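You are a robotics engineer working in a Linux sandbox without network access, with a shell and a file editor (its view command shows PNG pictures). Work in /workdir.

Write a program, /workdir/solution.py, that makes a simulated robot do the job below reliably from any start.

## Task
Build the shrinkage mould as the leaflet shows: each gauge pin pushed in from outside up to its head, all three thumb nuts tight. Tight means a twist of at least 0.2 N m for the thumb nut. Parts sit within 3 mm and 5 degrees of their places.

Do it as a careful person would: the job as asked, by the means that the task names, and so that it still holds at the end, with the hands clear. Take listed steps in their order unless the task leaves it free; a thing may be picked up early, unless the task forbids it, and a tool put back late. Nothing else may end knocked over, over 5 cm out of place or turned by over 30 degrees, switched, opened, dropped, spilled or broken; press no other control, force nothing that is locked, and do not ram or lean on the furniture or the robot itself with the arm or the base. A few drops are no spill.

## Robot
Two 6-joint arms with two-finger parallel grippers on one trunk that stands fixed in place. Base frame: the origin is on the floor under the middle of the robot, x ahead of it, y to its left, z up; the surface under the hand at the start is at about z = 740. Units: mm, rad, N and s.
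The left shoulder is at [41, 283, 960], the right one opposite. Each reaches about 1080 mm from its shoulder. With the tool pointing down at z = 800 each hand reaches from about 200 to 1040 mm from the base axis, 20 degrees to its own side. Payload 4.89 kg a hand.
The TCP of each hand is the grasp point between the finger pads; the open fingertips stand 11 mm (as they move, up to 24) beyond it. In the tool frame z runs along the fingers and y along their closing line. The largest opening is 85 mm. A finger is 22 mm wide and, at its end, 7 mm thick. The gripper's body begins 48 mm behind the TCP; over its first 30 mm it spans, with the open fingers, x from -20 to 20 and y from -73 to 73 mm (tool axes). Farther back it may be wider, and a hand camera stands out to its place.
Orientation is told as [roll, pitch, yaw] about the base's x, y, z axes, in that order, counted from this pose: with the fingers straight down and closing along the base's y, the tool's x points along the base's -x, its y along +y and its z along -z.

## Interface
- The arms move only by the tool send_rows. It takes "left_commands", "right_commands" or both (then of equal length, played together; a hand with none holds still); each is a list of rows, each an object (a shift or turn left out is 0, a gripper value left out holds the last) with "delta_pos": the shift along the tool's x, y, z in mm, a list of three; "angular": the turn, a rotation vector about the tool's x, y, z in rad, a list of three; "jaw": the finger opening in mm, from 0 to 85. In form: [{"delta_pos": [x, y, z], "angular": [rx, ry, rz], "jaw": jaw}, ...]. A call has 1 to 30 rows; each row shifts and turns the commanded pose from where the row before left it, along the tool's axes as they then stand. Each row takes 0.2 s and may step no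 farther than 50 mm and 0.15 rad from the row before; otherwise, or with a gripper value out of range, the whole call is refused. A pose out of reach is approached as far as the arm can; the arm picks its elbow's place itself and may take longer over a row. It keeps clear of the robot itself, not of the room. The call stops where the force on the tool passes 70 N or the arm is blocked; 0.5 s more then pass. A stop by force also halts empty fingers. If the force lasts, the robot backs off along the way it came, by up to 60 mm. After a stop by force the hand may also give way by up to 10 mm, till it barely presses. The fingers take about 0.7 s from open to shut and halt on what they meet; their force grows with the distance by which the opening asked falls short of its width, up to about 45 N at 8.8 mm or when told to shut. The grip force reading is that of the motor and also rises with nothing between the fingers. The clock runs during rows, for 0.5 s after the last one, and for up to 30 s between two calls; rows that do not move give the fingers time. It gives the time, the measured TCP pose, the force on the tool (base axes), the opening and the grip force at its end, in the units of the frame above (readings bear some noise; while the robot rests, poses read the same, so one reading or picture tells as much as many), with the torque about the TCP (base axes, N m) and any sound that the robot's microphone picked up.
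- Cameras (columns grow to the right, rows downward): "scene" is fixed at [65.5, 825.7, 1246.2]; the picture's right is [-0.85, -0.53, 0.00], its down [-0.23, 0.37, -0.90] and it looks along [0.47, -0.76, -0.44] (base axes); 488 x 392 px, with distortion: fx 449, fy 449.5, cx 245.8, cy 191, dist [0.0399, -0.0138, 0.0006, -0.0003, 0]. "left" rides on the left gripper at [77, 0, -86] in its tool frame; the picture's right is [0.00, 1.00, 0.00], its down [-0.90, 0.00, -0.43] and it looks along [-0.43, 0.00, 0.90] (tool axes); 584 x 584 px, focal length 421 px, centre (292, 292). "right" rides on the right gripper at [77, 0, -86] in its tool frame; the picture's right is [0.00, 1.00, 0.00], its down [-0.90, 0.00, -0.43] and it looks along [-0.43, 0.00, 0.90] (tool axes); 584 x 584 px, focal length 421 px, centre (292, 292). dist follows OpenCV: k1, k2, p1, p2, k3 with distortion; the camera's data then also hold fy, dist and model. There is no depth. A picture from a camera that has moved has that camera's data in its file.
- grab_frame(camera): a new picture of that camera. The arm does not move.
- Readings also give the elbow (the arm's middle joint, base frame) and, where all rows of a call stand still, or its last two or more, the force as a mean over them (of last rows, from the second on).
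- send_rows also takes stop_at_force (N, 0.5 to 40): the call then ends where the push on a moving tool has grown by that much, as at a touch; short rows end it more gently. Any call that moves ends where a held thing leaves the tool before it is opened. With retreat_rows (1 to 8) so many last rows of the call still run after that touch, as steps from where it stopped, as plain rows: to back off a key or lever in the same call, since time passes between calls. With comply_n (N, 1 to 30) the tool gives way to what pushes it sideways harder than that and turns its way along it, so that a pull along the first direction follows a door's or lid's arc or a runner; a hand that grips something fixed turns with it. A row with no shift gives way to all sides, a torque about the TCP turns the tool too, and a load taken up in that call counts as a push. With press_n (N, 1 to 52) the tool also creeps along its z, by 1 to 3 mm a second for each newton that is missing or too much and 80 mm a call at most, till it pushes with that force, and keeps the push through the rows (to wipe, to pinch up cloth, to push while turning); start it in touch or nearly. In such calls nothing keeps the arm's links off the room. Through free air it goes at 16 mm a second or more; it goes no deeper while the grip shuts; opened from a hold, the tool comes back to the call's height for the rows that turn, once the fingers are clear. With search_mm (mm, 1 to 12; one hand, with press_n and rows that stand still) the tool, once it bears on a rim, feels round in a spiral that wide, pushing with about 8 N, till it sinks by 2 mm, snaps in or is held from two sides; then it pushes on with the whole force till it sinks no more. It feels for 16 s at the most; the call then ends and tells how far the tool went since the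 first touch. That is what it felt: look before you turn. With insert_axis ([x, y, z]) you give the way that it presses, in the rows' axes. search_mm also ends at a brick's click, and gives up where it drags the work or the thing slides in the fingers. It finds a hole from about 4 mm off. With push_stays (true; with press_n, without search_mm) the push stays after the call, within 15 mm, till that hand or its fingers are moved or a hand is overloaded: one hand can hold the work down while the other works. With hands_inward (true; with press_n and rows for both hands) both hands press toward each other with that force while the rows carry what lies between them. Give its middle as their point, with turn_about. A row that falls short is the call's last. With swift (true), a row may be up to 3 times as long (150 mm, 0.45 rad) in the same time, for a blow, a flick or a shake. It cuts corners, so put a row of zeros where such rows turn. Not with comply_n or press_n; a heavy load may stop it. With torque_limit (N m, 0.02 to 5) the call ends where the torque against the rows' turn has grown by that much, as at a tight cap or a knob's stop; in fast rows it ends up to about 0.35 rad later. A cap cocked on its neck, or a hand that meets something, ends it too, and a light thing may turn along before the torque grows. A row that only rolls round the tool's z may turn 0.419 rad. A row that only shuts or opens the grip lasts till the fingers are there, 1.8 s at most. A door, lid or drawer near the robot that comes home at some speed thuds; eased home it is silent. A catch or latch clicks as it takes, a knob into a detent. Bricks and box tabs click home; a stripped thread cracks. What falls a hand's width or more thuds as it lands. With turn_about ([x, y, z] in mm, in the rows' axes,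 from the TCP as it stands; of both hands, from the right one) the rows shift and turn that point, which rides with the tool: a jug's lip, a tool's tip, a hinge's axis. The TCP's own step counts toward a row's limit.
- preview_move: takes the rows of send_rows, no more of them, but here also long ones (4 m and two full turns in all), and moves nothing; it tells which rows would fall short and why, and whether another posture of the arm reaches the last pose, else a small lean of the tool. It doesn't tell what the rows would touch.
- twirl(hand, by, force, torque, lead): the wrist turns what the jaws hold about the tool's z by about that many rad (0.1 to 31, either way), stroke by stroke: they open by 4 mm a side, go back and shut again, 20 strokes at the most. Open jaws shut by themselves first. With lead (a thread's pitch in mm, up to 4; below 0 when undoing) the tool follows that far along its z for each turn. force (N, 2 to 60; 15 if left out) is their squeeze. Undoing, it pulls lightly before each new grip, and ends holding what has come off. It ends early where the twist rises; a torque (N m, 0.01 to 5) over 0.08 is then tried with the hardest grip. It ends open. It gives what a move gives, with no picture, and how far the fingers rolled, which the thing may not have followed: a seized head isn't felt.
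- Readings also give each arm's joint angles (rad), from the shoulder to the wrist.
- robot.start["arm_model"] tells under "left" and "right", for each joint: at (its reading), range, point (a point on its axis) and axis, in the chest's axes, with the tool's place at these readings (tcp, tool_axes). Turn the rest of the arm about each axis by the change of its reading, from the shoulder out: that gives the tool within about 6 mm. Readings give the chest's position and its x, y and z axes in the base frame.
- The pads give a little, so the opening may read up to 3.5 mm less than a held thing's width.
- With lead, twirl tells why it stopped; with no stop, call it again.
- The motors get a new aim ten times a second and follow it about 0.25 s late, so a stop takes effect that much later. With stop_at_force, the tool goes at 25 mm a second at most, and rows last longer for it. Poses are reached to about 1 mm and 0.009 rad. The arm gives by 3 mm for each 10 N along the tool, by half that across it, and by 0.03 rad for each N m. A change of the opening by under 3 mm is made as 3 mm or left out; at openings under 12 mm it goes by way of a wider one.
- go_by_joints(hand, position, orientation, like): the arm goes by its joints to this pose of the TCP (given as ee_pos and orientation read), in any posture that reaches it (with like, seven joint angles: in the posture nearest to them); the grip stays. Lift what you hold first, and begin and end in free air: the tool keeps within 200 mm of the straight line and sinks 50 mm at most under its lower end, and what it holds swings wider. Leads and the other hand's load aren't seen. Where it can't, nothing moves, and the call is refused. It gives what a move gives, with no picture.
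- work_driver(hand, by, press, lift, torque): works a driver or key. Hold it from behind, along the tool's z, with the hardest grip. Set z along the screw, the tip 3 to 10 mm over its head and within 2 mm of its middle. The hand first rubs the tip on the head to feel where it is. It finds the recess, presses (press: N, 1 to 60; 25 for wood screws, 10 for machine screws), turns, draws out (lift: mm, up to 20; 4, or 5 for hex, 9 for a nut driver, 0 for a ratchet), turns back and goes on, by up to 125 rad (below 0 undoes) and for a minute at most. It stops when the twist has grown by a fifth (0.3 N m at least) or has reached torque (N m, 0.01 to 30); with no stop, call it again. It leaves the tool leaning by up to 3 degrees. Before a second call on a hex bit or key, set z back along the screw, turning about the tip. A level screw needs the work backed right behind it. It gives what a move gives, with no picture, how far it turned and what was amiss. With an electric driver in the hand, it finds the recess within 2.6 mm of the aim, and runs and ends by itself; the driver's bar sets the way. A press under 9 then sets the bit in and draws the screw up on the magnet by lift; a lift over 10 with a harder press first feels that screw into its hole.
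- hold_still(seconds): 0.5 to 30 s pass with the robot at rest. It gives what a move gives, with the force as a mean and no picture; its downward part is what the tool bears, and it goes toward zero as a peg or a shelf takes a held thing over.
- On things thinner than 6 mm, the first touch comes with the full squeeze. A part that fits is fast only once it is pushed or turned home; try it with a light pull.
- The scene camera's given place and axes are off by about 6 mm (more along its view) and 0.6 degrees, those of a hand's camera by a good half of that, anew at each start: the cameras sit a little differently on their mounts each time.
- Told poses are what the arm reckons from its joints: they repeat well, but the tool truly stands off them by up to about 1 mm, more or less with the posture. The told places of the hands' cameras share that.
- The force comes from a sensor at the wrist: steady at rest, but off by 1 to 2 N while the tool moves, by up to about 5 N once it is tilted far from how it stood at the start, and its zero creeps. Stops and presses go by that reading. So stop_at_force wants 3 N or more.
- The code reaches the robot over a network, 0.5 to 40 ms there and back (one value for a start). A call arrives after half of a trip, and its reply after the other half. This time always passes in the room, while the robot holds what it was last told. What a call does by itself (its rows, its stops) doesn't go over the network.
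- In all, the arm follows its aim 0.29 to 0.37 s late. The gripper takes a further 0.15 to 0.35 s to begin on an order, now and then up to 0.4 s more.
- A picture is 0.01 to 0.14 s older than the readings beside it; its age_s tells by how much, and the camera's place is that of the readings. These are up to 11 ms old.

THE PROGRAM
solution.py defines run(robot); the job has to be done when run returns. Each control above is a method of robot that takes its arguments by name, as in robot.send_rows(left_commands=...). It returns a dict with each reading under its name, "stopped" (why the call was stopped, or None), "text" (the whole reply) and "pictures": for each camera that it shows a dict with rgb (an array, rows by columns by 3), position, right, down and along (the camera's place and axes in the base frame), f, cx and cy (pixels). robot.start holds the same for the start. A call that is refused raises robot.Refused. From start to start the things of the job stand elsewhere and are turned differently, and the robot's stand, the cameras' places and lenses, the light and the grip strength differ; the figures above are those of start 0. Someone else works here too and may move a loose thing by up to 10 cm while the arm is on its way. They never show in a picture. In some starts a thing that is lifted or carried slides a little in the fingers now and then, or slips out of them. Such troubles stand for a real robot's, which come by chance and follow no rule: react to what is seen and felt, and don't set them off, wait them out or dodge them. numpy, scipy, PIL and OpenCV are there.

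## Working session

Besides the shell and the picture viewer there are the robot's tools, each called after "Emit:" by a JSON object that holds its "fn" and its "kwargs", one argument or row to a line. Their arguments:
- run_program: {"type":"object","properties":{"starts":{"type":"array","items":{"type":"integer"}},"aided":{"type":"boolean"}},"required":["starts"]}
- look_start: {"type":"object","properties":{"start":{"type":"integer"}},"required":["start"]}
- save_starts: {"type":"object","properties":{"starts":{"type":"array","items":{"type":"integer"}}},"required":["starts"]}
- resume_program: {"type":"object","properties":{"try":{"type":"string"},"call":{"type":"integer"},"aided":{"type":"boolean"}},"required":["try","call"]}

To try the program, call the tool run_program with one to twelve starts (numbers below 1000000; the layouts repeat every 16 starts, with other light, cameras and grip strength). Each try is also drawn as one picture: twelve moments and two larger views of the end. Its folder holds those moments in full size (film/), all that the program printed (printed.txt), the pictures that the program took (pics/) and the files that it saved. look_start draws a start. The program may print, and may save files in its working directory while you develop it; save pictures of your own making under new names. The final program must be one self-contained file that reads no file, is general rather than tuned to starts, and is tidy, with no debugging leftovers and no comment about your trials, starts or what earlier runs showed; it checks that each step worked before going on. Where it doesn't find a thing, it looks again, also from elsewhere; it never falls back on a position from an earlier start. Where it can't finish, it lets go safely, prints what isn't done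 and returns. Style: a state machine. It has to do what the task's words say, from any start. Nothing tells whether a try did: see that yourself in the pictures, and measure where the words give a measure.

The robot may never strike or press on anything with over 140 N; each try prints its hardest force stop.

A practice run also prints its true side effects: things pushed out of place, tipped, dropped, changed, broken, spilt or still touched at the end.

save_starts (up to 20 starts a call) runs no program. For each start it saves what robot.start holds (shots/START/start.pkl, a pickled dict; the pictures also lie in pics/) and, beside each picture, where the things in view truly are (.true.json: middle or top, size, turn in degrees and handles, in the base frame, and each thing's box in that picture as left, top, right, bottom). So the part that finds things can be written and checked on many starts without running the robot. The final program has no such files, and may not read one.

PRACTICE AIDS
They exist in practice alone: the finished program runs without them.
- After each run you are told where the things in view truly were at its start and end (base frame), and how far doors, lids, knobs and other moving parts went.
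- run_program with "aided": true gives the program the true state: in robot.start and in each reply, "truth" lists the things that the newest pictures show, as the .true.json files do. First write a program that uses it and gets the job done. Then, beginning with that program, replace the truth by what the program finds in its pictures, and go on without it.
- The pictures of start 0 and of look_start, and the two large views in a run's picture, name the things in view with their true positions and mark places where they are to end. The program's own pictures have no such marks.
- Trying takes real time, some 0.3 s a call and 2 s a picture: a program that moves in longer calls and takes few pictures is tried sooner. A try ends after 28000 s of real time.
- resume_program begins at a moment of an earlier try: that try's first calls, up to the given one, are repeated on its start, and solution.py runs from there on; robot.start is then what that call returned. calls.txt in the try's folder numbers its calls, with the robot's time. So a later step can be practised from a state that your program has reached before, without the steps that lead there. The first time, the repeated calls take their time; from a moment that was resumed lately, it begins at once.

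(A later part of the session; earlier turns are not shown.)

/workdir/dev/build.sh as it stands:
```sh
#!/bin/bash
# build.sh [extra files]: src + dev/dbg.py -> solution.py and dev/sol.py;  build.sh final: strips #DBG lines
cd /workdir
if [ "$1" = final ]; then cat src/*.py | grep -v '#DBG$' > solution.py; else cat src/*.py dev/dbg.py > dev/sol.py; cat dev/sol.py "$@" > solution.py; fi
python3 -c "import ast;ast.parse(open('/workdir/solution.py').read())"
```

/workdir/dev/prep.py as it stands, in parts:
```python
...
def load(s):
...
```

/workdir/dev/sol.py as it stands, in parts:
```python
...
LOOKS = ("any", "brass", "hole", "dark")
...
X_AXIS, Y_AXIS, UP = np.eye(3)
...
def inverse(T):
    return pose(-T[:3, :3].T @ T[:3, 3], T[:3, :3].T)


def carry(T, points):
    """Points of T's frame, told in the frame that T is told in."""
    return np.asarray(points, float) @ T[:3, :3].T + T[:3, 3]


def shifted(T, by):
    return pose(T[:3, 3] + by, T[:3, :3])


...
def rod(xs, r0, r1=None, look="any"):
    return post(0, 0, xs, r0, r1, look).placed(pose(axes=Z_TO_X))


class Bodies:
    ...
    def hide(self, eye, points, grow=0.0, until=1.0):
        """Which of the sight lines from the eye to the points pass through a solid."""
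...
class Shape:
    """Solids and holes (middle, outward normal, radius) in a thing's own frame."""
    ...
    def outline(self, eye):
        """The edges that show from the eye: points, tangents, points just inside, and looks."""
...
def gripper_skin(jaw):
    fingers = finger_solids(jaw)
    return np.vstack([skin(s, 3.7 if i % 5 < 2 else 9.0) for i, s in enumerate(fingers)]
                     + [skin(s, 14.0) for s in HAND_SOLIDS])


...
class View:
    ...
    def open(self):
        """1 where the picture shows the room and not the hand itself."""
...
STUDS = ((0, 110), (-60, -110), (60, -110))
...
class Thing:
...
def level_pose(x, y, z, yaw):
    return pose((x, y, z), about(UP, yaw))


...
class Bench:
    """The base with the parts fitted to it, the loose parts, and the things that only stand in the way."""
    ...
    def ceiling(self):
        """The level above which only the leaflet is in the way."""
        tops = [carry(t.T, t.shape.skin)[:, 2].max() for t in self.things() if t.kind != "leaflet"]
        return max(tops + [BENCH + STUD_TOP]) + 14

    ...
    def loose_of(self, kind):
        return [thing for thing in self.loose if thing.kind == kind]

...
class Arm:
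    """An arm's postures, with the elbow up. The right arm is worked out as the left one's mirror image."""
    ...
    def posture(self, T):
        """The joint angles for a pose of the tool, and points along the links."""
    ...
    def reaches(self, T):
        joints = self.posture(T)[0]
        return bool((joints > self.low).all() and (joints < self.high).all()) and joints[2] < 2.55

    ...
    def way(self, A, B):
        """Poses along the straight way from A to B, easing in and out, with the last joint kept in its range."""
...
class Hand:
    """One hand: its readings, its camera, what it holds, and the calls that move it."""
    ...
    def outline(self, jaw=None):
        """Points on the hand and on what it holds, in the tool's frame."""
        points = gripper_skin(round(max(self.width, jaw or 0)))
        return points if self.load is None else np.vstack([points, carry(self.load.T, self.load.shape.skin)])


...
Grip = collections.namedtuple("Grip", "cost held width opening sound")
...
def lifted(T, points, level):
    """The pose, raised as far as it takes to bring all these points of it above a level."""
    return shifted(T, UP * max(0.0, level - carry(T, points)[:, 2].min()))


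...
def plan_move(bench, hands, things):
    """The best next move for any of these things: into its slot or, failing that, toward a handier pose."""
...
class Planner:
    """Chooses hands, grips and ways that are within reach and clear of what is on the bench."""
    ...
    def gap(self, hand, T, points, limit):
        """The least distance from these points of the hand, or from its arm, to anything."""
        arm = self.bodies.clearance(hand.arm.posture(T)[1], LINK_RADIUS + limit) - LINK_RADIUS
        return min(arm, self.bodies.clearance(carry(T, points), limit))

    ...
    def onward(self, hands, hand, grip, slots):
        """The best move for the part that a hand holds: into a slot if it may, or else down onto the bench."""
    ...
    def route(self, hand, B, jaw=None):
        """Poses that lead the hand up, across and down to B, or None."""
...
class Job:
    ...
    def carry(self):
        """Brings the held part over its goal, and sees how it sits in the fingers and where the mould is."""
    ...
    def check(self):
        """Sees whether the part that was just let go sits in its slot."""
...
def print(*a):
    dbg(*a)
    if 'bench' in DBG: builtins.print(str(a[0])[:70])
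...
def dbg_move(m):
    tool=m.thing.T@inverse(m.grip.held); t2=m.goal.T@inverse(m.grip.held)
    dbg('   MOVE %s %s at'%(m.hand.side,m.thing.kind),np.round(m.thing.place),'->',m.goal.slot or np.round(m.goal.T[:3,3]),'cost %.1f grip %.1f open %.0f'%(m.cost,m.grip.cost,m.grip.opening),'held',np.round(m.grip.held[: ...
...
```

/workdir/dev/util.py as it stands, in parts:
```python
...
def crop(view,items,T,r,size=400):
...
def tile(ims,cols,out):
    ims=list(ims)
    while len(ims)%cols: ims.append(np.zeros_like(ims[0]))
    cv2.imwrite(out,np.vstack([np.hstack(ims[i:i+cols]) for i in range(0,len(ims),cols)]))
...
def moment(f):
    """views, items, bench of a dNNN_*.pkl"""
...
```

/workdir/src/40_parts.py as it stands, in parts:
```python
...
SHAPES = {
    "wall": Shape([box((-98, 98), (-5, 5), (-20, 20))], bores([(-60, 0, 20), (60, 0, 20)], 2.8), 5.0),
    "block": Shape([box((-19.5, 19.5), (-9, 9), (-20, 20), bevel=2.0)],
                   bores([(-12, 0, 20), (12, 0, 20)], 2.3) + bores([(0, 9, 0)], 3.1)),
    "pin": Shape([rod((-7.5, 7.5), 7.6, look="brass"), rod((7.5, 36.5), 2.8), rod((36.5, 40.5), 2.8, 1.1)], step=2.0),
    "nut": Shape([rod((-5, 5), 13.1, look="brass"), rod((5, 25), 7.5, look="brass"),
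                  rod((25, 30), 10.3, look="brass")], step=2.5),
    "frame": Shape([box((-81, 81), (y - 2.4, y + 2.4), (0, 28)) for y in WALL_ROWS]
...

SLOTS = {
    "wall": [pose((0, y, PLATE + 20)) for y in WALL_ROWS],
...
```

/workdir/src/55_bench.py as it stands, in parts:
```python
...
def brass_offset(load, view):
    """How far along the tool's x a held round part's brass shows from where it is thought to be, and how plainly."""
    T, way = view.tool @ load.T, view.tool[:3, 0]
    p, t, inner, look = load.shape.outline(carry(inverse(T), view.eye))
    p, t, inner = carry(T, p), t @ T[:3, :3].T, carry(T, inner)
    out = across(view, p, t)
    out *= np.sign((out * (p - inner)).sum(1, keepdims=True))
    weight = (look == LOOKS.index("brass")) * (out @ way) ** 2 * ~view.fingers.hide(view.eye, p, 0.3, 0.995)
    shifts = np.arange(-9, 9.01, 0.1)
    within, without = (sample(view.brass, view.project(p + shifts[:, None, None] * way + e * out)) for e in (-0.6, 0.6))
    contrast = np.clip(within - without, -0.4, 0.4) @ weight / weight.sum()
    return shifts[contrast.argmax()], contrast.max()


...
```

```bash
cd /workdir && sed -n 200,530p src/50_finding.py
```

```text
                        guesses.append(Thing(kind, T, score))
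    things = []
    for thing in distinct(guesses, 3, 0.25)[:16]:
        thing = refit(thing, facing(views, thing.T), blockers)
        if holes_show(facing(views, thing.T), thing) > 0.12 and BENCH + 14 < thing.place[2] < BENCH + 70:
            things.append(thing)
    return distinct(things, 9 if kind == "wall" else 17, 0.52)


FREEDOM = {"wall": (3, 3, 3, 0.3, 2, 2), "block": (3, 3, 3, 0.5, 0.5, 4), "frame": (4, 4, 1, 0, 0, 2),
           "pin": (3, 3, 3, 0, 6, 8), "nut": (3, 3, 3, 0, 5, 8), "tray": (4, 4, 0, 0, 0, 2),
           "rack": (4, 4, 0, 0, 0, 2), "leaflet": (6, 6, 0, 0, 0, 2), "base": (4, 4, 0.5, 0, 0, 2)}


def level_frame(T):
    """Axes with z up and x under the pose's x."""
    return about(UP, heading(T))


def tilt_of(T):
    """By how many degrees the most upright of a pose's axes leans."""
    return math.degrees(math.acos(min(np.abs(T[2, :3]).max(), 1)))


def refit(thing, views, blockers=None, reaches=(4, 3, 2, 2), tumbled=False):
    """The thing as the views show it, near its pose."""
    tumbled = thing.kind in ("wall", "block", "frame") and (tumbled or tilt_of(thing.T) > 2)
    freedom = (3, 3, 3, 4, 4, 4) if tumbled else FREEDOM[thing.kind]
    T, score = fit_edges(views, thing.shape, thing.T, freedom, reaches, level_frame(thing.T), blockers)
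    return Thing(thing.kind, T, score)


def with_holes_placed(thing, views):
    """A block is nearly square: its holes tell which way round it lies."""
    if thing.kind != "block":
        return thing
    other = Thing("block", thing.T @ pose(axes=about(Y_AXIS, 90)), thing.score)
    lacking = [0.1 * (abs(t.T[2, 2]) > 0.8) for t in (thing, other)]
    return other if holes_show(views, other) - lacking[1] > holes_show(views, thing) - lacking[0] + 0.02 else thing


class StrayEdges:
    """The edges in a view that no known thing accounts for, sorted by their direction."""

    DIRECTIONS = 12

    def __init__(self, view, known, area):
        self.view = view
        smooth = cv2.GaussianBlur(view.light, (0, 0), 0.8)
        gx, gy = (cv2.Sobel(smooth, cv2.CV_32F, 1 - k, k) / 8 for k in (0, 1))
        edges = cv2.Canny(*(np.int16(4000 * g) for g in (gx, gy)), 55, 110, L2gradient=True) > 0
        self.angle = np.arctan2(gx, -gy) % np.pi
        rows, columns = np.nonzero(edges & (view.open > 0))
        uv = np.c_[columns, rows].astype(float)
        angle = self.angle[rows, columns]
        kept = ~self.explained(uv, angle, known)
        self.uv, angle = uv[kept], angle[kept]
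        places = view.on_level(self.uv, BENCH + 20)
        self.seeds = np.flatnonzero(((places[:, :2] > area[::2]) & (places[:, :2] < area[1::2])).all(1))
        self.gaps = np.ones((self.DIRECTIONS,) + edges.shape, np.float32)
        for index in range(self.DIRECTIONS):
            alike = np.abs(np.sin(angle - index * np.pi / self.DIRECTIONS)) < 0.3
            blank = np.ones(edges.shape, np.uint8)
            blank[rows[kept][alike], columns[kept][alike]] = 0
            self.gaps[index] = cv2.distanceTransform(blank, cv2.DIST_L2, 3).clip(0, 99)
        self.gaps[:, view.open == 0] = np.nan

    def explained(self, uv, angle, known):
        view, everything = self.view, bodies_of(known)
        small = Bodies([s for t in known for s in t.solids() if t.kind in ("pin", "nut", "leaflet") or s.radii or not s.look])
        explained = small.hide(view.eye, view.on_level(uv, BENCH), 1.5)
        for thing in known:
            p, t, _, _ = thing.shape.outline(carry(inverse(thing.T), view.eye))
            shown = ~everything.hide(view.eye, carry(thing.T, p), -0.5, 0.98)
            a, b = (view.project(carry(thing.T, p[shown] + k * t[shown])) for k in (-4.5, 4.5))
            bearing = np.arctan2(*(b - a).T[::-1])
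            for direction in np.arange(4) * np.pi / 4:
                mask = np.zeros(view.open.shape, np.uint8)
                lines = np.stack([a, b], 1)[np.abs(np.sin(bearing - direction)) < 0.75]
                cv2.polylines(mask, list(np.int32(lines.clip(-999, 999))), False, 1, 4)
                explained |= (np.abs(np.sin(angle - direction)) < 0.39) & (mask[np.int32(uv[:, 1]), np.int32(uv[:, 0])] > 0)
        return explained

    def match(self, places, axes, half, blur):
        """For boxes in these poses: the weighted sum of the matches along their visible edges, and that of the weights."""
        view, shares = self.view, np.float32([0.12, 0.31, 0.5, 0.69, 0.88])[:, None]
        uv = np.float32(view.project(places[:, None] + (CORNERS * half) @ axes.transpose(0, 2, 1)))
        a, b = uv[:, BOX_EDGES[:, 0]], uv[:, BOX_EDGES[:, 1]]
        middles = (CORNERS[BOX_EDGES[:, 0]] + CORNERS[BOX_EDGES[:, 1]]) / 2
        eye = ((view.eye - places)[:, None] @ axes) / half
        weight = (eye * middles > 1).any(2) * np.sqrt(np.linalg.norm(b - a, axis=2))
        direction = np.rint(np.arctan2(*(b - a).T[::-1]).T * (self.DIRECTIONS / np.pi)).astype(int) % self.DIRECTIONS
        at = np.rint(a[:, :, None] + shares * (b - a)[:, :, None]).clip(0, np.array(view.open.shape[::-1]) - 1).astype(int)
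        gaps = self.gaps[direction[:, :, None], at[..., 1], at[..., 0]]
        scale = np.float32(blur * view.f / np.linalg.norm(places - view.eye, axis=1))[:, None, None]
        return np.stack([(np.nan_to_num(values).sum(2) * weight).sum(1)
                         for values in (1 / (1 + (gaps / scale) ** 2), 0.3 + 0.7 * ~np.isnan(gaps))])

    def guesses(self, half, count, dice):
        """Poses of a box, most of them lying on a face, in which one of its edges runs through a stray edge."""
        uv = self.uv[dice.choice(self.seeds, count)]
        angle = self.angle[np.int32(uv[:, 1]), np.int32(uv[:, 0])]
        faces = np.array([np.roll(np.eye(3), k, 0) for k in range(3 if half[0] < 50 else 2)])[dice.integers(0, 6, count) % (3 if half[0] < 50 else 2)]
        tilts = dice.normal(size=(count, 3)) * dice.choice([0.0, 0.0, 0.15, 0.5], (count, 1)) * np.minimum(2 * half.min() / np.roll(half, 1) + 0.15, 1)
        axes = faces @ Rotation.from_rotvec(tilts).as_matrix()
        lengths = np.ptp(CORNERS[BOX_EDGES] * half, axis=1).sum(1)
        ends = (CORNERS[BOX_EDGES[dice.choice(12, count, p=lengths / lengths.sum())]] * half) @ axes.transpose(0, 2, 1)
        rest = BENCH + np.abs(axes[:, 2]) @ half + dice.choice([0, 0, 0, 8, PLATE, PLATE, DOWEL_TOP, 40, WALL_TOP], count)
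        point = ends[:, 0] + dice.random((count, 1)) * (ends[:, 1] - ends[:, 0])
        level = (rest + point[:, 2])[:, None]
        seen = self.view.on_level(uv, level)
        way = self.view.on_level(uv + np.c_[np.cos(angle), np.sin(angle)], level) - seen
        yaw = np.arctan2(way[:, 1], way[:, 0]) - np.arctan2(*(ends[:, 1] - ends[:, 0]).T[1::-1]) + np.pi * dice.integers(0, 2, count)
        spin = Rotation.from_rotvec(yaw[:, None] * UP)
        return seen - spin.apply(point), spin.as_matrix() @ axes


CORNERS = np.array(list(itertools.product((-1.0, 1.0), repeat=3)))
BOX_EDGES = np.array([(i, j) for i, j in itertools.combinations(range(8), 2) if (CORNERS[i] != CORNERS[j]).sum() == 1])


def find_fallen(kind, views, area, known):
    """A wall or end block in any pose, found by the edges that the known things leave unexplained."""
    half, dice = SHAPES[kind].solids[0].half, np.random.default_rng(len(views))
    edges = [e for e in (StrayEdges(view, known, area) for view in views) if len(e.seeds) > 20]
    if not edges:
        return []

    def match(places, axes, blur):
        sums = np.zeros((2, len(places)))
        for stray in edges:
            shown = stray.view.within(stray.view.project(places), -half.max() / 2)
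            sums[:, shown] += stray.match(places[shown], axes[shown], half, blur)
        return sums[0] / (sums[1] + 200)

    starts = [e.guesses(half, 12000, dice) for e in edges]
    scores = np.concatenate([match(*start, 3.0) for start in starts])
    places, axes = (np.concatenate(column) for column in zip(*starts))
    for count, blur in ((600, 3.0), (400, 2.5), (250, 2.0), (150, 1.5), (100, 1.2), (100, 1.0)):
        best = np.argsort(-scores)[:count]
        spread = blur * dice.choice([0.3, 1.0], (count, 24, 1)) * (np.arange(24) > 0)[:, None]
        shifts = dice.normal(size=(count, 24, 3)) * spread * np.maximum(half / 25, 1)
        turns = dice.normal(size=(count, 24, 3)) * spread / np.linalg.norm(half * (1 - np.eye(3)), axis=1)
        places = (places[best, None] + shifts @ axes[best].transpose(0, 2, 1)).reshape(-1, 3)
        axes = np.repeat(axes[best], 24, 0) @ Rotation.from_rotvec(turns.reshape(-1, 3)).as_matrix()
        scores = match(places, axes, blur)
        best = scores.reshape(count, 24).argmax(1) + 24 * np.arange(count)
        places, axes, scores = places[best], axes[best], scores[best]
    blockers, things = bodies_of(known), []
    for thing in distinct([Thing(kind, pose(p, a), s) for p, a, s in zip(places, axes, scores)], 3, 0.15)[:12]:
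        near = facing(views, thing.T)
        fit = with_holes_placed(refit(thing, near, blockers, tumbled=True), near)
        points = carry(fit.T, fit.shape.skin)
        dbg('      fallen?', kind, '%.2f %.2f' % (thing.score, fit.score), fit.place, fit.T[2, :3], '%.1f' % min(blockers.clearance(points, 9), points[:, 2].min() - BENCH))  #DBG
        if -3 < min(blockers.clearance(points, 9), points[:, 2].min() - BENCH) < 3:
            things.append(fit)
    return distinct(things, 17, 0.45)


def brassy(view):
    return np.clip((view.brass - 0.25) / 0.3, 0, 1)


def brass_spots(views, area):
    """Places on the bench where a pin's head or a nut may be."""
    plan, spots = Plan(views, area, 1.5), []
    for z in (BENCH + 12, BENCH + 28, BENCH + 60):
        cover = cv2.GaussianBlur(plan.mean(brassy, z)[0], (0, 0), 4.5 / plan.cell)
        peaks = (cover > 0.45) & (cover == cv2.dilate(cover, np.ones((9, 9))))
        spots += [(value, np.r_[xy, z]) for value, xy in zip(cover[peaks], plan.xy[peaks])]
    kept = []
    for _, spot in sorted(spots, key=lambda s: -s[0] + s[1][2] / 400):
        if all(np.linalg.norm((spot - other)[:2]) > 11 for other in kept):
            kept.append(spot)
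    return kept


def across(view, points, axes):
    """Directions square to the axes and to the view's sight lines."""
    return unit(np.cross(axes, points - view.eye))


def mean_in_views(views, values_in):
    """Mean over the views of what values_in(view) gives as (values, where they count)."""
    total, count = 0, 0
    for view in views:
        values, shown = values_in(view)
        total, count = total + values * shown, count + shown
    return total / np.maximum(count, 1)


def axis_pose(place, axis):
    """A pose whose x lies along the axis and whose y is level."""
    side = unit(np.cross(UP, axis)) if abs(axis[2]) < 0.999 else Y_AXIS
    return pose(place, np.column_stack([axis, side, np.cross(axis, side)]))


def directions(yaws, rises):
    yaw, rise = (np.radians(a).ravel() for a in np.meshgrid(yaws, rises))
    return np.stack([np.cos(yaw) * np.cos(rise), np.sin(yaw) * np.cos(rise), np.sin(rise)], 1)


def brass_match(views, shape, places, axes):
    """How well a round part's brass, and no other brass beside it, shows at each of these poses."""
    rods = [(s.T[0, 3] + k * s.half[2], s.half[0]) for s in shape.solids if s.look == "brass" for k in (-0.6, 0.6)]
    along, radius = (np.repeat(column, 5) for column in np.array(rods).T)
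    out = np.tile([-1, 0, 0, 0, 1], len(rods)) * 3 + np.tile([-1, -0.7, 0, 0.7, 1], len(rods)) * radius
    wanted = np.tile([-1, 1, 1, 1, -1], len(rods))

    def values_in(view):
        spine = places[:, None] + along[:, None] * axes[:, None]
        uv = view.project(spine + out[:, None] * across(view, spine, axes[:, None]))
        return (2 * sample(brassy(view), uv) - 1) * wanted, sample(view.open, uv) > 0.99

    return mean_in_views(views, values_in).mean(1)


def shaft_match(views, places, axes):
    """How plainly a pin's steel shaft shows from each of these heads along each of these axes."""
    along, out = np.arange(13, 35, 3.0), np.arange(-4.5, 4.6, 1.5)

    def values_in(view):
        spine = places[:, None] + along[:, None] * axes[:, None]
        uv = view.project(spine[:, :, None] + out[:, None] * across(view, spine, axes[:, None])[:, :, None])
        light = sample(view.light, uv)
        bar = light - (light[..., :1] + (light[..., -1:] - light[..., :1]) * np.linspace(0, 1, len(out)))
        usual = np.median(bar, axis=1)
        steady = np.ptp(usual, axis=1) - 1.5 * np.abs(bar - usual[:, None]).mean((1, 2))
        steady -= 0.5 * np.abs(np.median(light[..., 0] - light[..., -1], axis=1))
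        return np.minimum(steady, 0.6) - sample(brassy(view), uv).mean((1, 2)), (sample(view.open, uv) > 0.99).all((1, 2))

    return mean_in_views(views, values_in)


def fit_nut(views, spot, blockers):
    shape = SHAPES["nut"]
    axes = np.vstack([directions(range(0, 360, 12), [-6]), -UP, UP])
    steps = np.array(list(itertools.product(range(-15, 16, 3), range(-15, 16, 3), [0])))
    places = (spot + steps)[:, None] + 0 * axes
    places[..., 2] = max(spot[2] - 12, BENCH) + np.r_[np.full(len(axes) - 2, 13.5), 30, 5]
    places, axes = places.reshape(-1, 3), np.tile(axes, (len(steps), 1))
    match = brass_match(views, shape, places, axes)
    fits = []
    for upright in (False, True):
        best = np.where((np.abs(axes[:, 2]) > 0.9) == upright, match, -1).argmax()
        if match[best] > 0.4:
            fits.append(refit(Thing("nut", axis_pose(places[best], axes[best])), views, blockers, (6, 4, 3, 2)))
    return max(fits, key=lambda thing: thing.score, default=None)


def fit_pin(views, spot, blockers):
    shape = SHAPES["pin"]
    steps = np.array(list(itertools.product(range(-4, 5, 2), range(-4, 5, 2), range(-4, 17, 4))))
    heads = np.repeat(spot + steps, 2, axis=0)
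    match = brass_match(views, shape, heads, np.tile(np.eye(3)[:2], (len(steps), 1))).reshape(-1, 2).mean(1)
    ball = Shape([rod((-7.5, 7.5), 7.6, look="brass")], step=2.0)
    head = (spot + steps)[(match - 0.004 * steps[:, 2]).argmax()]
    head = fit_edges(views, ball, pose(head), (3, 3, 2, 0, 0, 0), (5, 3), blockers=blockers)[0][:3, 3]
    axes = np.vstack([directions(range(0, 360, 4), (-10, 0, 10, 22, 35, 50, 70)), UP])
    plain = shaft_match(views, head + 0 * axes, axes) - 0.08 * np.abs(axes[:, 2])
    if plain.max() < 0.04:
        return None
    return refit(Thing("pin", axis_pose(head, axes[plain.argmax()])), views, blockers, (3, 2, 2))


def find_brass(views, area, blockers=None):
    """Thumb nuts and gauge pins."""
    spots = [(spot, near) for spot in brass_spots(views, area) if (near := facing(views, pose(spot), 3))]
    nuts = distinct(filter(None, (fit_nut(near, spot, blockers) for spot, near in spots)), 18, 0.45)
    taken = bodies_of(nuts)
    pins = (fit_pin(near, spot, blockers) for spot, near in spots
            if taken is None or taken.clearance(spot[None], 9) > 5)
    return nuts + distinct(filter(None, pins), 12, 0.35)


def find_frame(views, area):
    plan, shape = Plan(views, area, 3.0), SHAPES["frame"]
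    top, lugs = (plan.mean(lambda v: np.clip((v.green - 0.12) / 0.15, 0, 1), BENCH + z)[0] for z in (26, 6))
    ribs = [(x, y) for x in range(-70, 71, 35) for y in WALL_ROWS] + [(x, y) for x in (-83, 83) for y in CELL_ROWS]
    cells = [(x, y) for x in (-50, 0, 50) for y in CELL_ROWS]
    ears = [(x + e, y) for x, y in STUDS for e in (-9, 9)]
    probes = [(top, ribs), (-top, cells), (lugs, ears), (-lugs, [(x, -y) for x, y in ears])]
    score, x, y, yaw = plan.sweep(lambda _: probes, range(0, 360, 3), 1, 100)[0]
    T = level_pose(x, y, BENCH, yaw)
    return distinct([refit(Thing("frame", T), facing(views, T), None, (6, 4, 3, 2))], 0, 0.35) if score > 0.25 else []


def dimness(view):
    """1 where a view is much darker than the bench, -1 where it is about as bright."""
    return np.clip((np.percentile(view.light[:340:4, ::4], 75) - view.light - 0.35) / 0.12, -1, 1)


def find_plates(kind, views, others):
    """The wall rack, or the pin trays: dark plates that only have to be kept clear of."""
    a, b = SHAPES[kind].solids[0].half[:2]
    plan, shares = Plan(views, BENCH_AREA, 3.0), np.linspace(-1, 1, 7)
    dim = plan.mean(dimness, BENCH + 8)[0]
    rims = [[p for k in shares for s in (-1, 1) for p in ((k * (a - 6), s * (b + e)), (s * (a + e), k * (b - 6)))]
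            for e in (-5, 8)]
    things = []
    for score, x, y, yaw in plan.sweep(lambda _: [(dim, rims[0]), (-dim, rims[1])], range(0, 180, 2), 5, 2 * b):
        T = level_pose(x, y, BENCH, yaw)
        if all(np.linalg.norm((other.place - T[:3, 3])[:2]) > 110 for other in others):
            near, blockers = facing(views, T, 5), bodies_of(others)
            T = refit(Thing(kind, T), near, blockers, (7, 5, 3, 2)).T
            clips = Shape([Solid(s.T, s.half) for s in SHAPES[kind].solids[1:]])
            ways = [T, T @ pose(axes=about(UP, 180))]
            things.append(Thing(kind, max(ways, key=lambda W: fit_edges(near, clips, W, (2, 2, 0, 0, 0, 0.1), (3, 2))[1]), score))
    return distinct(things, 2 * b, 0.5)[:2] if kind == "tray" else distinct(things, 999, 0.3)


def find_leaflet(views):
    """The leaflet, found by the dark picture at its lower right."""
    plan = Plan(views, BENCH_AREA, 4.0)
    rows = {5: (0, 1), 25: (1, 1), 65: (1, 1), 104: (1, 1), 122: (0, 1)}
    probes = []
    for height, (dark, _) in rows.items():
        x, _, z = carry(LEAFLET_LEAN, (0, 0, height))
        light, shown = plan.mean(lambda v: np.clip((v.light - np.median(v.light[::4, ::4]) + 0.45) / 0.25, -1, 1), BENCH + z)
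        probes.append((-light if dark else light, [(x, y) for y in (-188, -152, -116)]))
        if dark:
            probes.append((light, [(x, -205), (x, -98)]))
    things = []
    for _, x, y, yaw in plan.sweep(lambda _: probes, range(-40, 41, 4), 6, 25):
        T = level_pose(x, y, BENCH, yaw)
        near = facing(views, T @ pose((40, -150, 60)))
        things.append(refit(Thing("leaflet", T), near, None, (10, 7, 5, 3, 2)))
    return distinct(things, 999, 0.3)
```

```bash
cd /workdir && cat >> dev/util.py <<'E'
def state(f):
    import pickle
    d=pickle.load(open(f,'rb')); b=Bench()
    b.base,b.fitted,b.spots=d['base'],d['fitted'],d['spots']; b.loose=[Thing(*t) for t in d['loose']]; b.fixtures=[Thing(*t) for t in d['fixtures']]
    return b
def new_hands():
    import pickle
    class R: start=pickle.load(open('shots/0/start.pkl','rb'))
    return [Hand(R,h) for h in('left','right')]
E
head -3 dev/util.py; cat > /tmp/t.py <<'E'
import sys; sys.path.insert(0,'dev')
from util import *
b=state('runs/009_start3/state_1250.pkl'); hands=new_hands()
t=b.loose_of('nut')[0]; t.T[:3,3]=(497,651,754)
m=plan_move(b,hands,[t]); dbg_move(m); h=m.hand
b.loose.remove(t); h.load=Thing('nut',m.grip.held); h.width=26.8
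P=Planner(b)
pts=np.vstack([h.outline(),gripper_skin(20)])
A=lifted(t.T@inverse(m.grip.held),pts,b.ceiling()); B=lifted(m.goal.T@inverse(m.grip.held),pts,b.ceiling())
h.aim=A
print(h.arm.low,h.arm.high)
print(A,B,P.route(h,B) is not None)
for T in h.arm.way(A,B)[::2]: print(T[:3,3],h.arm.posture(T)[0],h.arm.reaches(T),'%.1f'%P.gap(h,T,pts,10))
E
python3 /tmp/t.py
```

```text
import sys,glob,json,time; sys.path.insert(0,'/workdir/dev')
from sol import *
np.set_printoptions(precision=2,suppress=True,linewidth=200)
   MOVE left nut at [497. 651. 754.] -> [585. 330. 770.] cost 3.4 grip 1.0 open 42 held [-0.  0. 18.] lean 40/45 cpu 2
[-2.85 -1.54  0.28 -1.03  0.4  -2.93] [2.85 1.83 2.74 4.64 2.74 2.93]
[[ -0.27   0.94   0.23 492.9 ]
 [  0.71   0.35  -0.61 661.91]
 [ -0.65  -0.    -0.76 878.15]
 [  0.     0.     0.     1.  ]] [[ -0.71   0.    -0.71 597.74]
 [  0.     1.     0.   330.  ]
 [  0.71   0.    -0.71 893.69]
 [  0.     0.     0.     1.  ]] True
[494.12 658.06 878.33] [-1.04  0.32  1.94  1.78  1.06 -2.37] True 10.0
[496.65 650.03 878.71] [-1.01  0.32  1.94  1.79  1.07 -2.31] True 10.0
[499.49 641.04 879.13] [-0.99  0.31  1.94  1.79  1.09 -2.25] True 10.0
[502.81 630.55 879.62] [-0.96  0.31  1.94  1.8   1.12 -2.17] True 10.0
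[506.73 618.13 880.2 ] [-0.92  0.3   1.94  1.8   1.14 -2.08] True 10.0
[511.34 603.54 880.88] [-0.87  0.3   1.94  1.8   1.18 -1.98] True 10.0
[516.66 586.7  881.67] [-0.82  0.29  1.93  1.8   1.21 -1.86] True 10.0
[522.65 567.72 882.56] [-0.75  0.3   1.91  1.79  1.25 -1.73] True 10.0
[529.22 546.92 883.53] [-0.69  0.31  1.89  1.77  1.3  -1.58] True 10.0
[536.23 524.74 884.57] [-0.61  0.32  1.85  1.75  1.34 -1.42] True 10.0
[543.49 501.75 885.65] [-0.54  0.34  1.81  1.71  1.39 -1.26] True 10.0
[550.8  478.6  886.73] [-0.47  0.37  1.77  1.66  1.43 -1.1 ] True 10.0
[557.96 455.94 887.79] [-0.4   0.41  1.71  1.61  1.47 -0.94] True 10.0
[564.77 434.39 888.8 ] [-0.33  0.44  1.65  1.55  1.5  -0.78] True 10.0
[571.07 414.45 889.73] [-0.28  0.48  1.6   1.49  1.53 -0.64] True 10.0
[576.73 396.52 890.57] [-0.23  0.52  1.54  1.44  1.55 -0.52] True 10.0
[581.7  380.8  891.31] [-0.19  0.56  1.48  1.38  1.57 -0.4 ] True 10.0
[585.96 367.31 891.94] [-0.15  0.59  1.43  1.33  1.58 -0.31] True 10.0
[589.56 355.9  892.47] [-0.12  0.62  1.39  1.29  1.59 -0.23] True 10.0
[592.62 346.22 892.93] [-0.1   0.64  1.35  1.25  1.6  -0.16] True 10.0
[595.28 337.79 893.32] [-0.08  0.67  1.32  1.22  1.61 -0.1 ] True 10.0
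[597.74 330.   893.69] [-0.06  0.69  1.28  1.19  1.61 -0.04] True 10.0
```

```bash
cd /workdir && ls runs/009_start3/d*.pkl | tail -2; cat > /tmp/t.py <<'E'
import sys; sys.path.insert(0,'dev')
from util import *
views,items,b=moment(sorted(glob.glob('runs/009_start3/d*taken.pkl'))[-1]); hands=new_hands(); h=hands[0]
tool=views[0].tool; h.load=Thing('nut',inverse(tool)@items[0].T); h.width=26.8
h.aim=h.pose=shifted(tool,(0,0,882-tool[2,3]))
P=Planner(b)
m=P.onward(hands,h,Grip(1,h.load.T,26.2,42,False),False); dbg_move(m)
pts=np.vstack([h.outline(),gripper_skin(20)])
A=h.aim; B=lifted(m.goal.T@inverse(m.grip.held),pts,b.ceiling())
print(A,B,P.route(h,B) is not None, h.arm.posture(A)[0],h.arm.posture(B)[0])
for T in h.arm.way(A,B)[::3]: print(T[:3,3],h.arm.posture(T)[0],h.arm.reaches(T),'%.1f'%P.gap(h,T,pts,10))
E
python3 /tmp/t.py
```

```text
runs/009_start3/d082_inspect.pkl
runs/009_start3/d083_taken.pkl
   MOVE left nut at [498. 652. 867.] -> [585. 330. 770.] cost 0.9 grip 1.0 open 42 held [-0. -0. 18.] lean 32/52 cpu 1
[[  0.3   -0.94   0.18 494.32]
 [ -0.8   -0.35  -0.49 660.88]
 [  0.53   0.    -0.85 882.  ]
 [  0.     0.     0.     1.  ]] [[ -0.62   0.     0.79 570.8 ]
 [ -0.     1.    -0.   330.  ]
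 [ -0.79   0.    -0.62 892.04]
 [  0.     0.     0.     1.  ]] False [-1.    0.27  1.98  1.9   1.14  0.85] [-0.14  0.42  2.54  3.87  1.46 -0.09]
[495.86 654.22 882.2 ] [-1.    0.26  2.    1.92  1.13  0.83] True 10.0
[501.39 630.28 882.93] [-0.97  0.21  2.08  2.03  1.09  0.76] True 10.0
[509.73 594.23 884.02] [-0.93  0.15  2.2   2.2   1.03  0.66] True 10.0
[521.32 544.08 885.54] [-0.86  0.09  2.36  2.47  0.98  0.52] True 10.0
[534.86 485.5  887.32] [-0.73  0.08  2.5   2.88  0.98  0.35] True 10.0
[547.98 428.72 889.04] [-0.56  0.17  2.58  3.31  1.07  0.19] False 10.0
[558.55 382.99 890.43] [-0.38  0.29  2.59  3.62  1.22  0.06] False 10.0
[565.81 351.59 891.38] [-0.24  0.37  2.57  3.78  1.35 -0.03] False 10.0
[570.8  330.   892.04] [-0.14  0.42  2.54  3.87  1.46 -0.09] True 10.0
```

```bash
cd /workdir && grep -A8 "d053" runs/009_start6/log.txt | cut -c1-200; python3 - <<'E'
import sys; sys.path.insert(0,'dev')
from util import *
ims=[]
for n in ('d052_taken','d053_carry','d054_carry','d061_carry'):
    views,items,b=moment('runs/009_start6/%s.pkl'%n); v=views[0]
    ims.append(crop(v,items[:1],items[0].T,38,450))
tile(ims,2,'/tmp/a.png')
E
```

```text
   -> d053_carry.jpg
   mould 0.63 [ 0.81 -0.05 -0.01] -0.26
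[start_pin]
   call send_rows {'stop_at_force': 6} stopped in row 5 (right hand): the force on the tool changed by as much as was asked; the commanded pose now lies on the row's line, as far along as the tool got
start_pin: something is in the way of the pin
TROUBLE right [ 624.86 -150.83  800.44] 15.6 683.8
[recover]
   MOVE right pin at [ 624. -146.  838.] -> [ 500. -170.  748.] cost 0.3 grip 0.0 open 29 held [-5.1 -0.  19.3] lean 0/0 cpu 56
[carry]Traceback (most recent call last):
  File "<stdin>", line 6, in <module>
  File "/workdir/dev/util.py", line 17, in crop
    for shape,TT,*c in items:
        ^^^^^^^^^^^
TypeError: cannot unpack non-iterable Thing object
```

View /tmp/a.png

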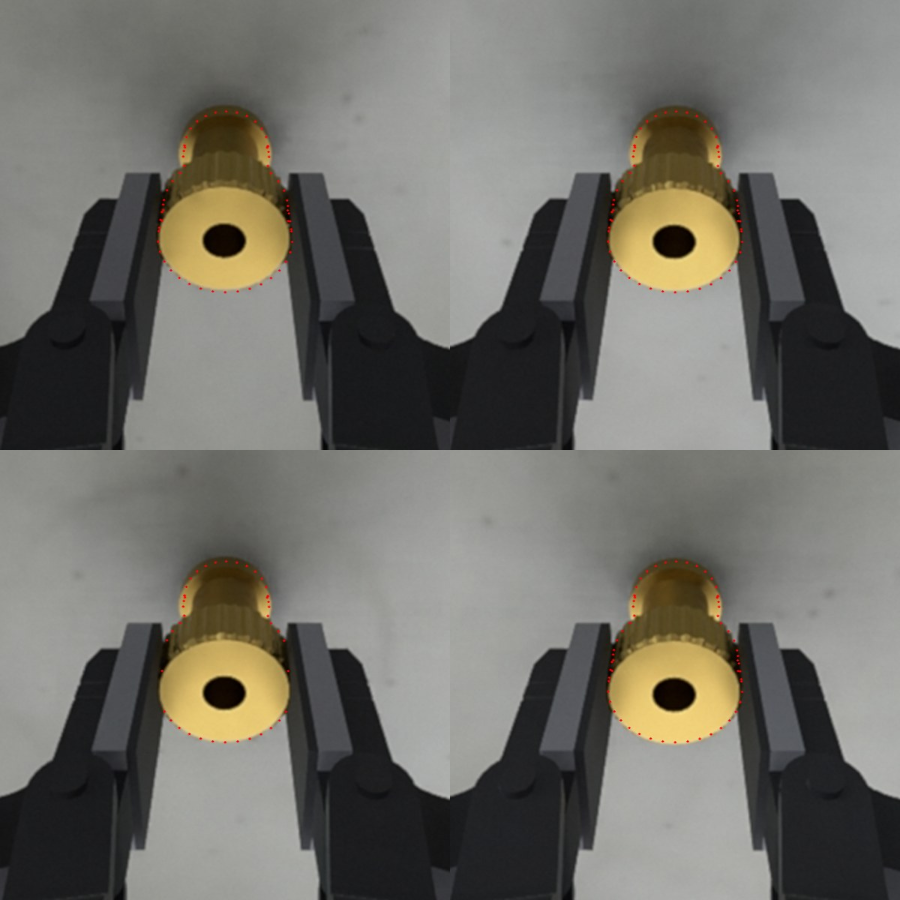

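```bash
cd /workdir && python3 - <<'E'
import sys; sys.path.insert(0,'dev')
from util import *
ims=[]
for n in ('d052_taken','d053_carry','d054_carry','d061_carry'):
    views,items,b=moment('runs/009_start6/%s.pkl'%n); v=views[0]
    ims.append(crop(v,[(items[0].shape,items[0].T)],items[0].T,38,450))
tile(ims,2,'/tmp/b.png')
E
```

```text
(no output)
```

View /tmp/b.png

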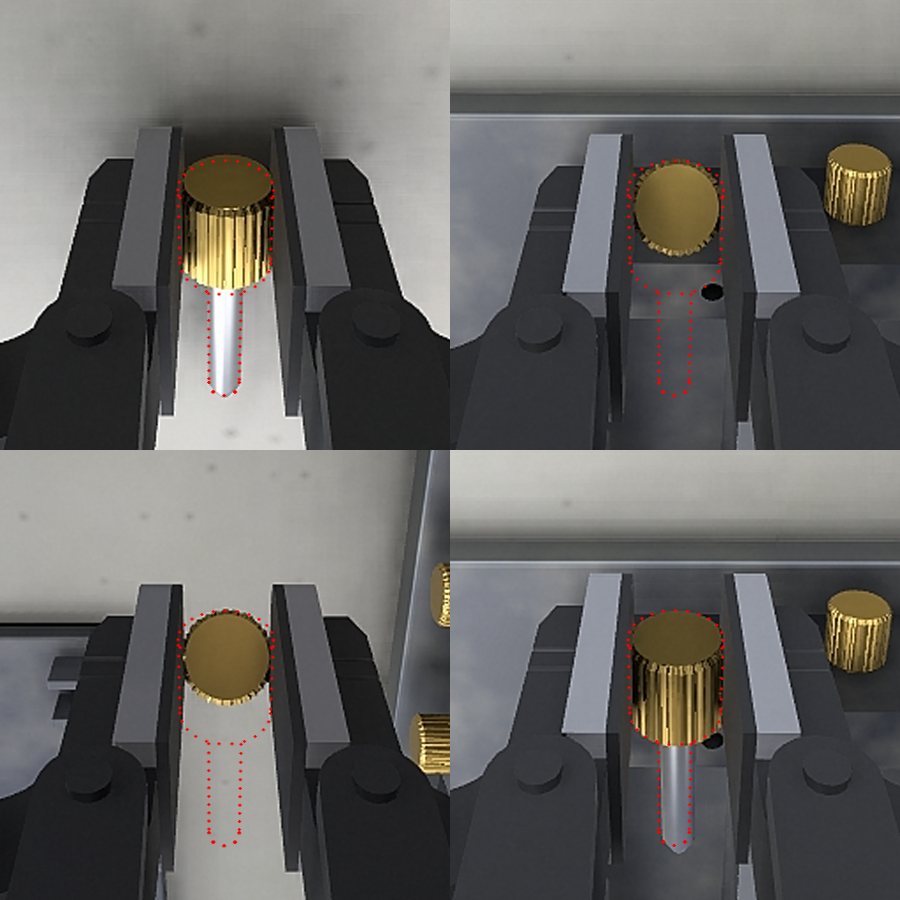

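```bash
cd /workdir
python3 - <<'E'
import sys; sys.path.insert(0,'dev')
from util import *
import pickle
for s in range(16):
    st=pickle.load(open('shots/%d/start.pkl'%s,'rb'))
    b=None
    for f in glob.glob('shots/%d/pics/*.true.json'%s):
        d=json.load(open(f)); d=d if isinstance(d,list) else d.get('things',d)
        for t in (d if isinstance(d,list) else d.values()):
            if 'base' in str(t.get('name','')): b=t
    if not b: print(s,'none'); continue
    T=level_pose(*b['centre'][:2],740,b['yaw'])
    roots=[Arm(h,st).root for h in('left','right')]
    print(s,b['centre'],b['yaw'],roots[0],'centre %.0f'%min(np.linalg.norm((T[:3,3]-r)[:2]) for r in roots),[round(min(np.linalg.norm((carry(T,(x,y,0))-r)[:2]) for r in roots)) for x,y in STUDS])
E
```

```text
0 [507.0, -3.0, 778.0] -172.0 [ 60.  419.9 960. ] centre 611 [556, 578, 492]
1 [745.0, -34.0, 778.0] 92.0 [ 60.1 420.2 960.1] centre 786 [690, 862, 884]
2 [525.0, -50.0, 778.0] -90.0 [ 60.1 419.9 959.9] centre 594 [684, 542, 471]
3 [649.0, 111.0, 778.0] 93.0 [ 60.1 420.  960. ] centre 665 [573, 790, 737]
4 [718.0, 42.0, 778.0] 179.0 [ 60.  420.  960.1] centre 759 [745, 769, 657]
5 [492.0, 17.0, 778.0] -88.0 [ 60.  420.1 960.1] centre 591 [673, 472, 494]
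6 [575.0, 0.0, 778.0] -90.0 [ 60.1 420.  959.8] centre 664 [753, 542, 542]
7 [580.0, -9.0, 778.0] -1.0 [ 59.9 420.1 959.9] centre 663 [612, 549, 651]
8 [563.0, 64.0, 778.0] -89.0 [ 59.7 420.1 960. ] centre 617 [708, 493, 575]
9 [719.0, 46.0, 778.0] 95.0 [ 60.  420.2 959.9] centre 758 [670, 878, 822]
10 [638.0, -79.0, 778.0] -3.0 [ 59.9 420.1 960. ] centre 671 [702, 563, 672]
11 [592.0, 67.0, 778.0] 87.0 [ 59.9 420.  960.1] centre 639 [547, 764, 711]
12 [725.0, -50.0, 778.0] -90.0 [ 59.8 419.8 959.9] centre 761 [859, 690, 636]
13 [675.0, -100.0, 778.0] -90.0 [ 60.1 420.1 960. ] centre 693 [792, 632, 568]
14 [790.0, 113.0, 778.0] 94.0 [ 59.8 420.  960. ] centre 792 [696, 917, 869]
15 [643.0, -51.0, 778.0] -90.0 [ 60. 420. 960.] centre 690 [785, 627, 565]
```

```bash
cd /workdir && cp -r src src_bak2 && python3 - <<'E'
import re
def sub(f,a,b):
    s=open(f).read(); assert s.count(a)==1,(f,a,s.count(a)); open(f,'w').write(s.replace(a,b))
sub('src/40_parts.py','''                  rod((25, 30), 10.3, look="brass")], step=2.5),''','''                  rod((25, 30), 10.3, look="brass")], [(-5 * X_AXIS, -X_AXIS, 4.2), (30 * X_AXIS, X_AXIS, 4.2)], 2.5),''')
sub('src/40_parts.py','''SLOTS = {''','''NUT_FACE = Shape([rod((-5, -4.9), 12.7)], SHAPES["nut"].holes[:1], 3.0)

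SLOTS = {''')
sub('src/55_bench.py','''    weight = (look == LOOKS.index("brass")) * (out @ way) ** 2 * ~view.fingers.hide(view.eye, p, 0.3, 0.995)
''','''    shown = (look == LOOKS.index("brass")) & ~view.fingers.hide(view.eye, p, 0.3, 0.995)
    weights = shown[:, None] * np.maximum((out @ way)[:, None] * (1, -1), 0) ** 2
''')
sub('src/55_bench.py','''    contrast = np.clip(within - without, -0.4, 0.4) @ weight / weight.sum()
    return shifts[contrast.argmax()], contrast.max()''','''    at_both_ends = np.clip(within - without, -0.4, 0.4) @ weights / (weights.sum(0) + 1e-9)
    best = at_both_ends.sum(1).argmax()
    return shifts[best], at_both_ends[best].min()''')
E
dev/build.sh; cat > /tmp/t.py <<'E'
import sys; sys.path.insert(0,'dev')
from util import *
for s in (1,2,3,6,7,9):
    for kind in ('pin','nut'):
        out=[]
        for f in sorted(glob.glob('runs/009_start%d/d*_taken.pkl'%s)+glob.glob('runs/009_start%d/d*_carry.pkl'%s)):
            views,items,b=moment(f); t=items[0]
            if t.kind!=kind: continue
            v=views[0]; load=Thing(kind,inverse(v.tool)@t.T)
            o,p=brass_offset(load,v)
            out.append('%s%s %.1f/%.2f'%(f.split('/')[-1][1:4],'t' if 'taken' in f else ('u' if load.T[2,0]>.99 else 'c'),o,p))
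        print(s,kind,' '.join(out))
E
python3 /tmp/t.py
```

```text
1 pin 032t -0.1/0.38 033c 0.3/0.39 034c -0.1/0.38 037t -0.3/0.38 038c 0.3/0.38 039c -0.1/0.39 042t 0.5/0.40 043c -0.1/0.40 044c -0.0/0.40 047t -0.4/0.40 048c -0.2/0.40 049c -0.1/0.40 052t -0.7/0.40 053c -0.0/0.40 054c -0.5/0.40 057t 0.5/0.38 058c -0.2/0.37 059c -0.4/0.38
1 nut 067t -0.1/0.20 068c -0.0/0.18 070t 0.3/0.37 071u 0.2/0.37 074t -0.0/0.28 077t 0.2/0.26 078c 0.3/0.21 080t 1.2/0.39 081u -0.6/0.37 084t 0.1/0.27 087t 0.6/0.31 088c 0.3/0.36 090t -0.2/0.39 091u -0.7/0.36
2 pin 032t -0.5/0.35 033c -0.6/0.40 034c -0.3/0.40 037t -0.3/0.40 038c 1.0/0.40 039c -0.0/0.37 042t -1.3/0.35 043c -0.6/0.40 044c -0.7/0.40 047t -0.2/0.38 048c -0.5/0.36 049c -0.2/0.39 052t -0.4/0.39 053c -0.3/0.39 054c -0.3/0.38 057t 0.9/0.39 058c -0.0/0.39 059c -0.2/0.39 062t 0.5/0.40 063c -0.3/0.40 065t -0.2/0.39 066c -0.1/0.38 067c -0.1/0.39
2 nut 073t -0.6/0.14 074c 0.2/0.17 076t 0.2/0.35 077u 0.1/0.37 081t 0.5/0.19 082c -0.0/0.31 084t 1.6/0.36 085u 6.8/0.18 086u 6.8/0.11 089t -0.4/0.19 090c 0.4/0.28 092t 1.5/0.35 093u 0.6/0.10 094u 3.2/0.02 097t -0.4/0.08 098c -0.7/0.20 100t 0.9/0.38 101u 0.4/0.10 102u -5.0/0.04 105t -0.3/0.24 106c 0.4/0.27
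3 pin 034t -0.5/0.36 035c -0.1/0.39 036c 0.3/0.36 039t 0.7/0.39 040c -0.2/0.39 041c -0.1/0.39 044t -0.3/0.38 045c -0.1/0.38 046c -0.1/0.39 049t -0.3/0.40 050c -0.2/0.39 051c 0.3/0.36 054t -0.4/0.40 055c -0.2/0.40 056c -0.1/0.40 061t 0.6/0.40 062c -0.2/0.40 063c -0.3/0.38
3 nut 069t -0.0/0.28 070c 0.2/0.34 072t 1.0/0.38 073u -0.2/0.38 076t -1.1/0.25 077c 0.1/0.24 079t 0.5/0.36 080u -0.1/0.38 083t -0.2/0.28
6 pin 034t -1.4/0.39 035c 0.3/0.40 036c 0.5/0.40 039t -0.2/0.40 040c 0.3/0.40 041c -0.0/0.40 044t -2.1/0.40 045c 0.3/0.40 047t -0.3/0.40 048c 0.2/0.40 049c -0.3/0.40 052t 1.4/0.39 053c -0.3/0.03 054c -0.7/0.03 057t -5.0/0.38 060t -0.6/0.39 061c -0.7/0.40 062c -0.6/0.40 065t -1.7/0.40 066c 0.2/0.39 067c -0.3/0.39 070t -0.7/0.40 071c -0.0/0.39 072c -0.7/0.39
6 nut 078t 1.2/0.31 079c -0.5/0.31 081t 1.1/0.39 084t -0.7/0.30 085c -0.8/0.33 087t 0.9/0.38 088u -0.1/0.39 091t -1.2/0.33 092c -0.8/0.32 094t 0.7/0.38 097t 1.1/0.32 098c -0.4/0.34 100t 0.1/0.38 103t 0.5/0.34 106t -1.2/0.20 107c -0.0/0.19 109t 1.1/0.38 110u -0.0/0.38 114t 0.3/0.34 115c -0.4/0.35 117t -0.1/0.39 118u -1.2/0.23 119u -0.1/0.39 122t -0.3/0.37 123u -1.2/0.24 124u -0.0/0.39
7 pin 032t -0.0/0.39 033c 0.1/0.38 034c 0.1/0.39 037t -0.0/0.40 038c -0.1/0.39 039c -0.3/0.38 044t 0.6/0.38 045c -0.5/0.38 046c -0.3/0.38 049t 0.4/0.38 050c -0.3/0.39 051c -0.6/0.38 054t -1.2/0.40 055c -0.0/0.39 056c -0.3/0.39 059t 0.5/0.38 060c -0.5/0.38 061c -0.6/0.39
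7 nut 067t 0.5/0.33 068c -0.4/0.35 070t 0.6/0.39 071u -0.0/0.40 074t -0.3/0.16 075c 0.2/0.16 077t 0.7/0.39 078u -0.5/0.39 081t -0.6/0.26 082c 0.2/0.27 084t 0.3/0.39 085u -0.5/0.38 091t 1.5/0.40 095t 0.6/0.39
9 pin 032t 0.5/0.38 033c 0.1/0.39 034c -0.2/0.39 037t -0.6/0.38 038c -0.3/0.38 039c -0.2/0.38 042t -0.2/0.38 043c -0.4/0.38 044c -0.4/0.39 047t -0.6/0.38 048c -0.2/0.38 049c 0.1/0.38 052t -0.1/0.38 053c 0.2/0.39 054c -0.4/0.38 057t 0.4/0.39 058c -0.5/0.39 060t 0.3/0.40 061c -0.2/0.40 062c -0.3/0.40
9 nut 069t -0.0/0.31 070c -0.0/0.32 072t -0.2/0.39 073u 0.3/0.39 076t -0.4/0.22 077c 0.6/0.21 079t 0.6/0.39 080u -0.1/0.40 083t 0.7/0.13 084c 0.7/0.25 086t -0.0/0.38 087u -0.1/0.39
```

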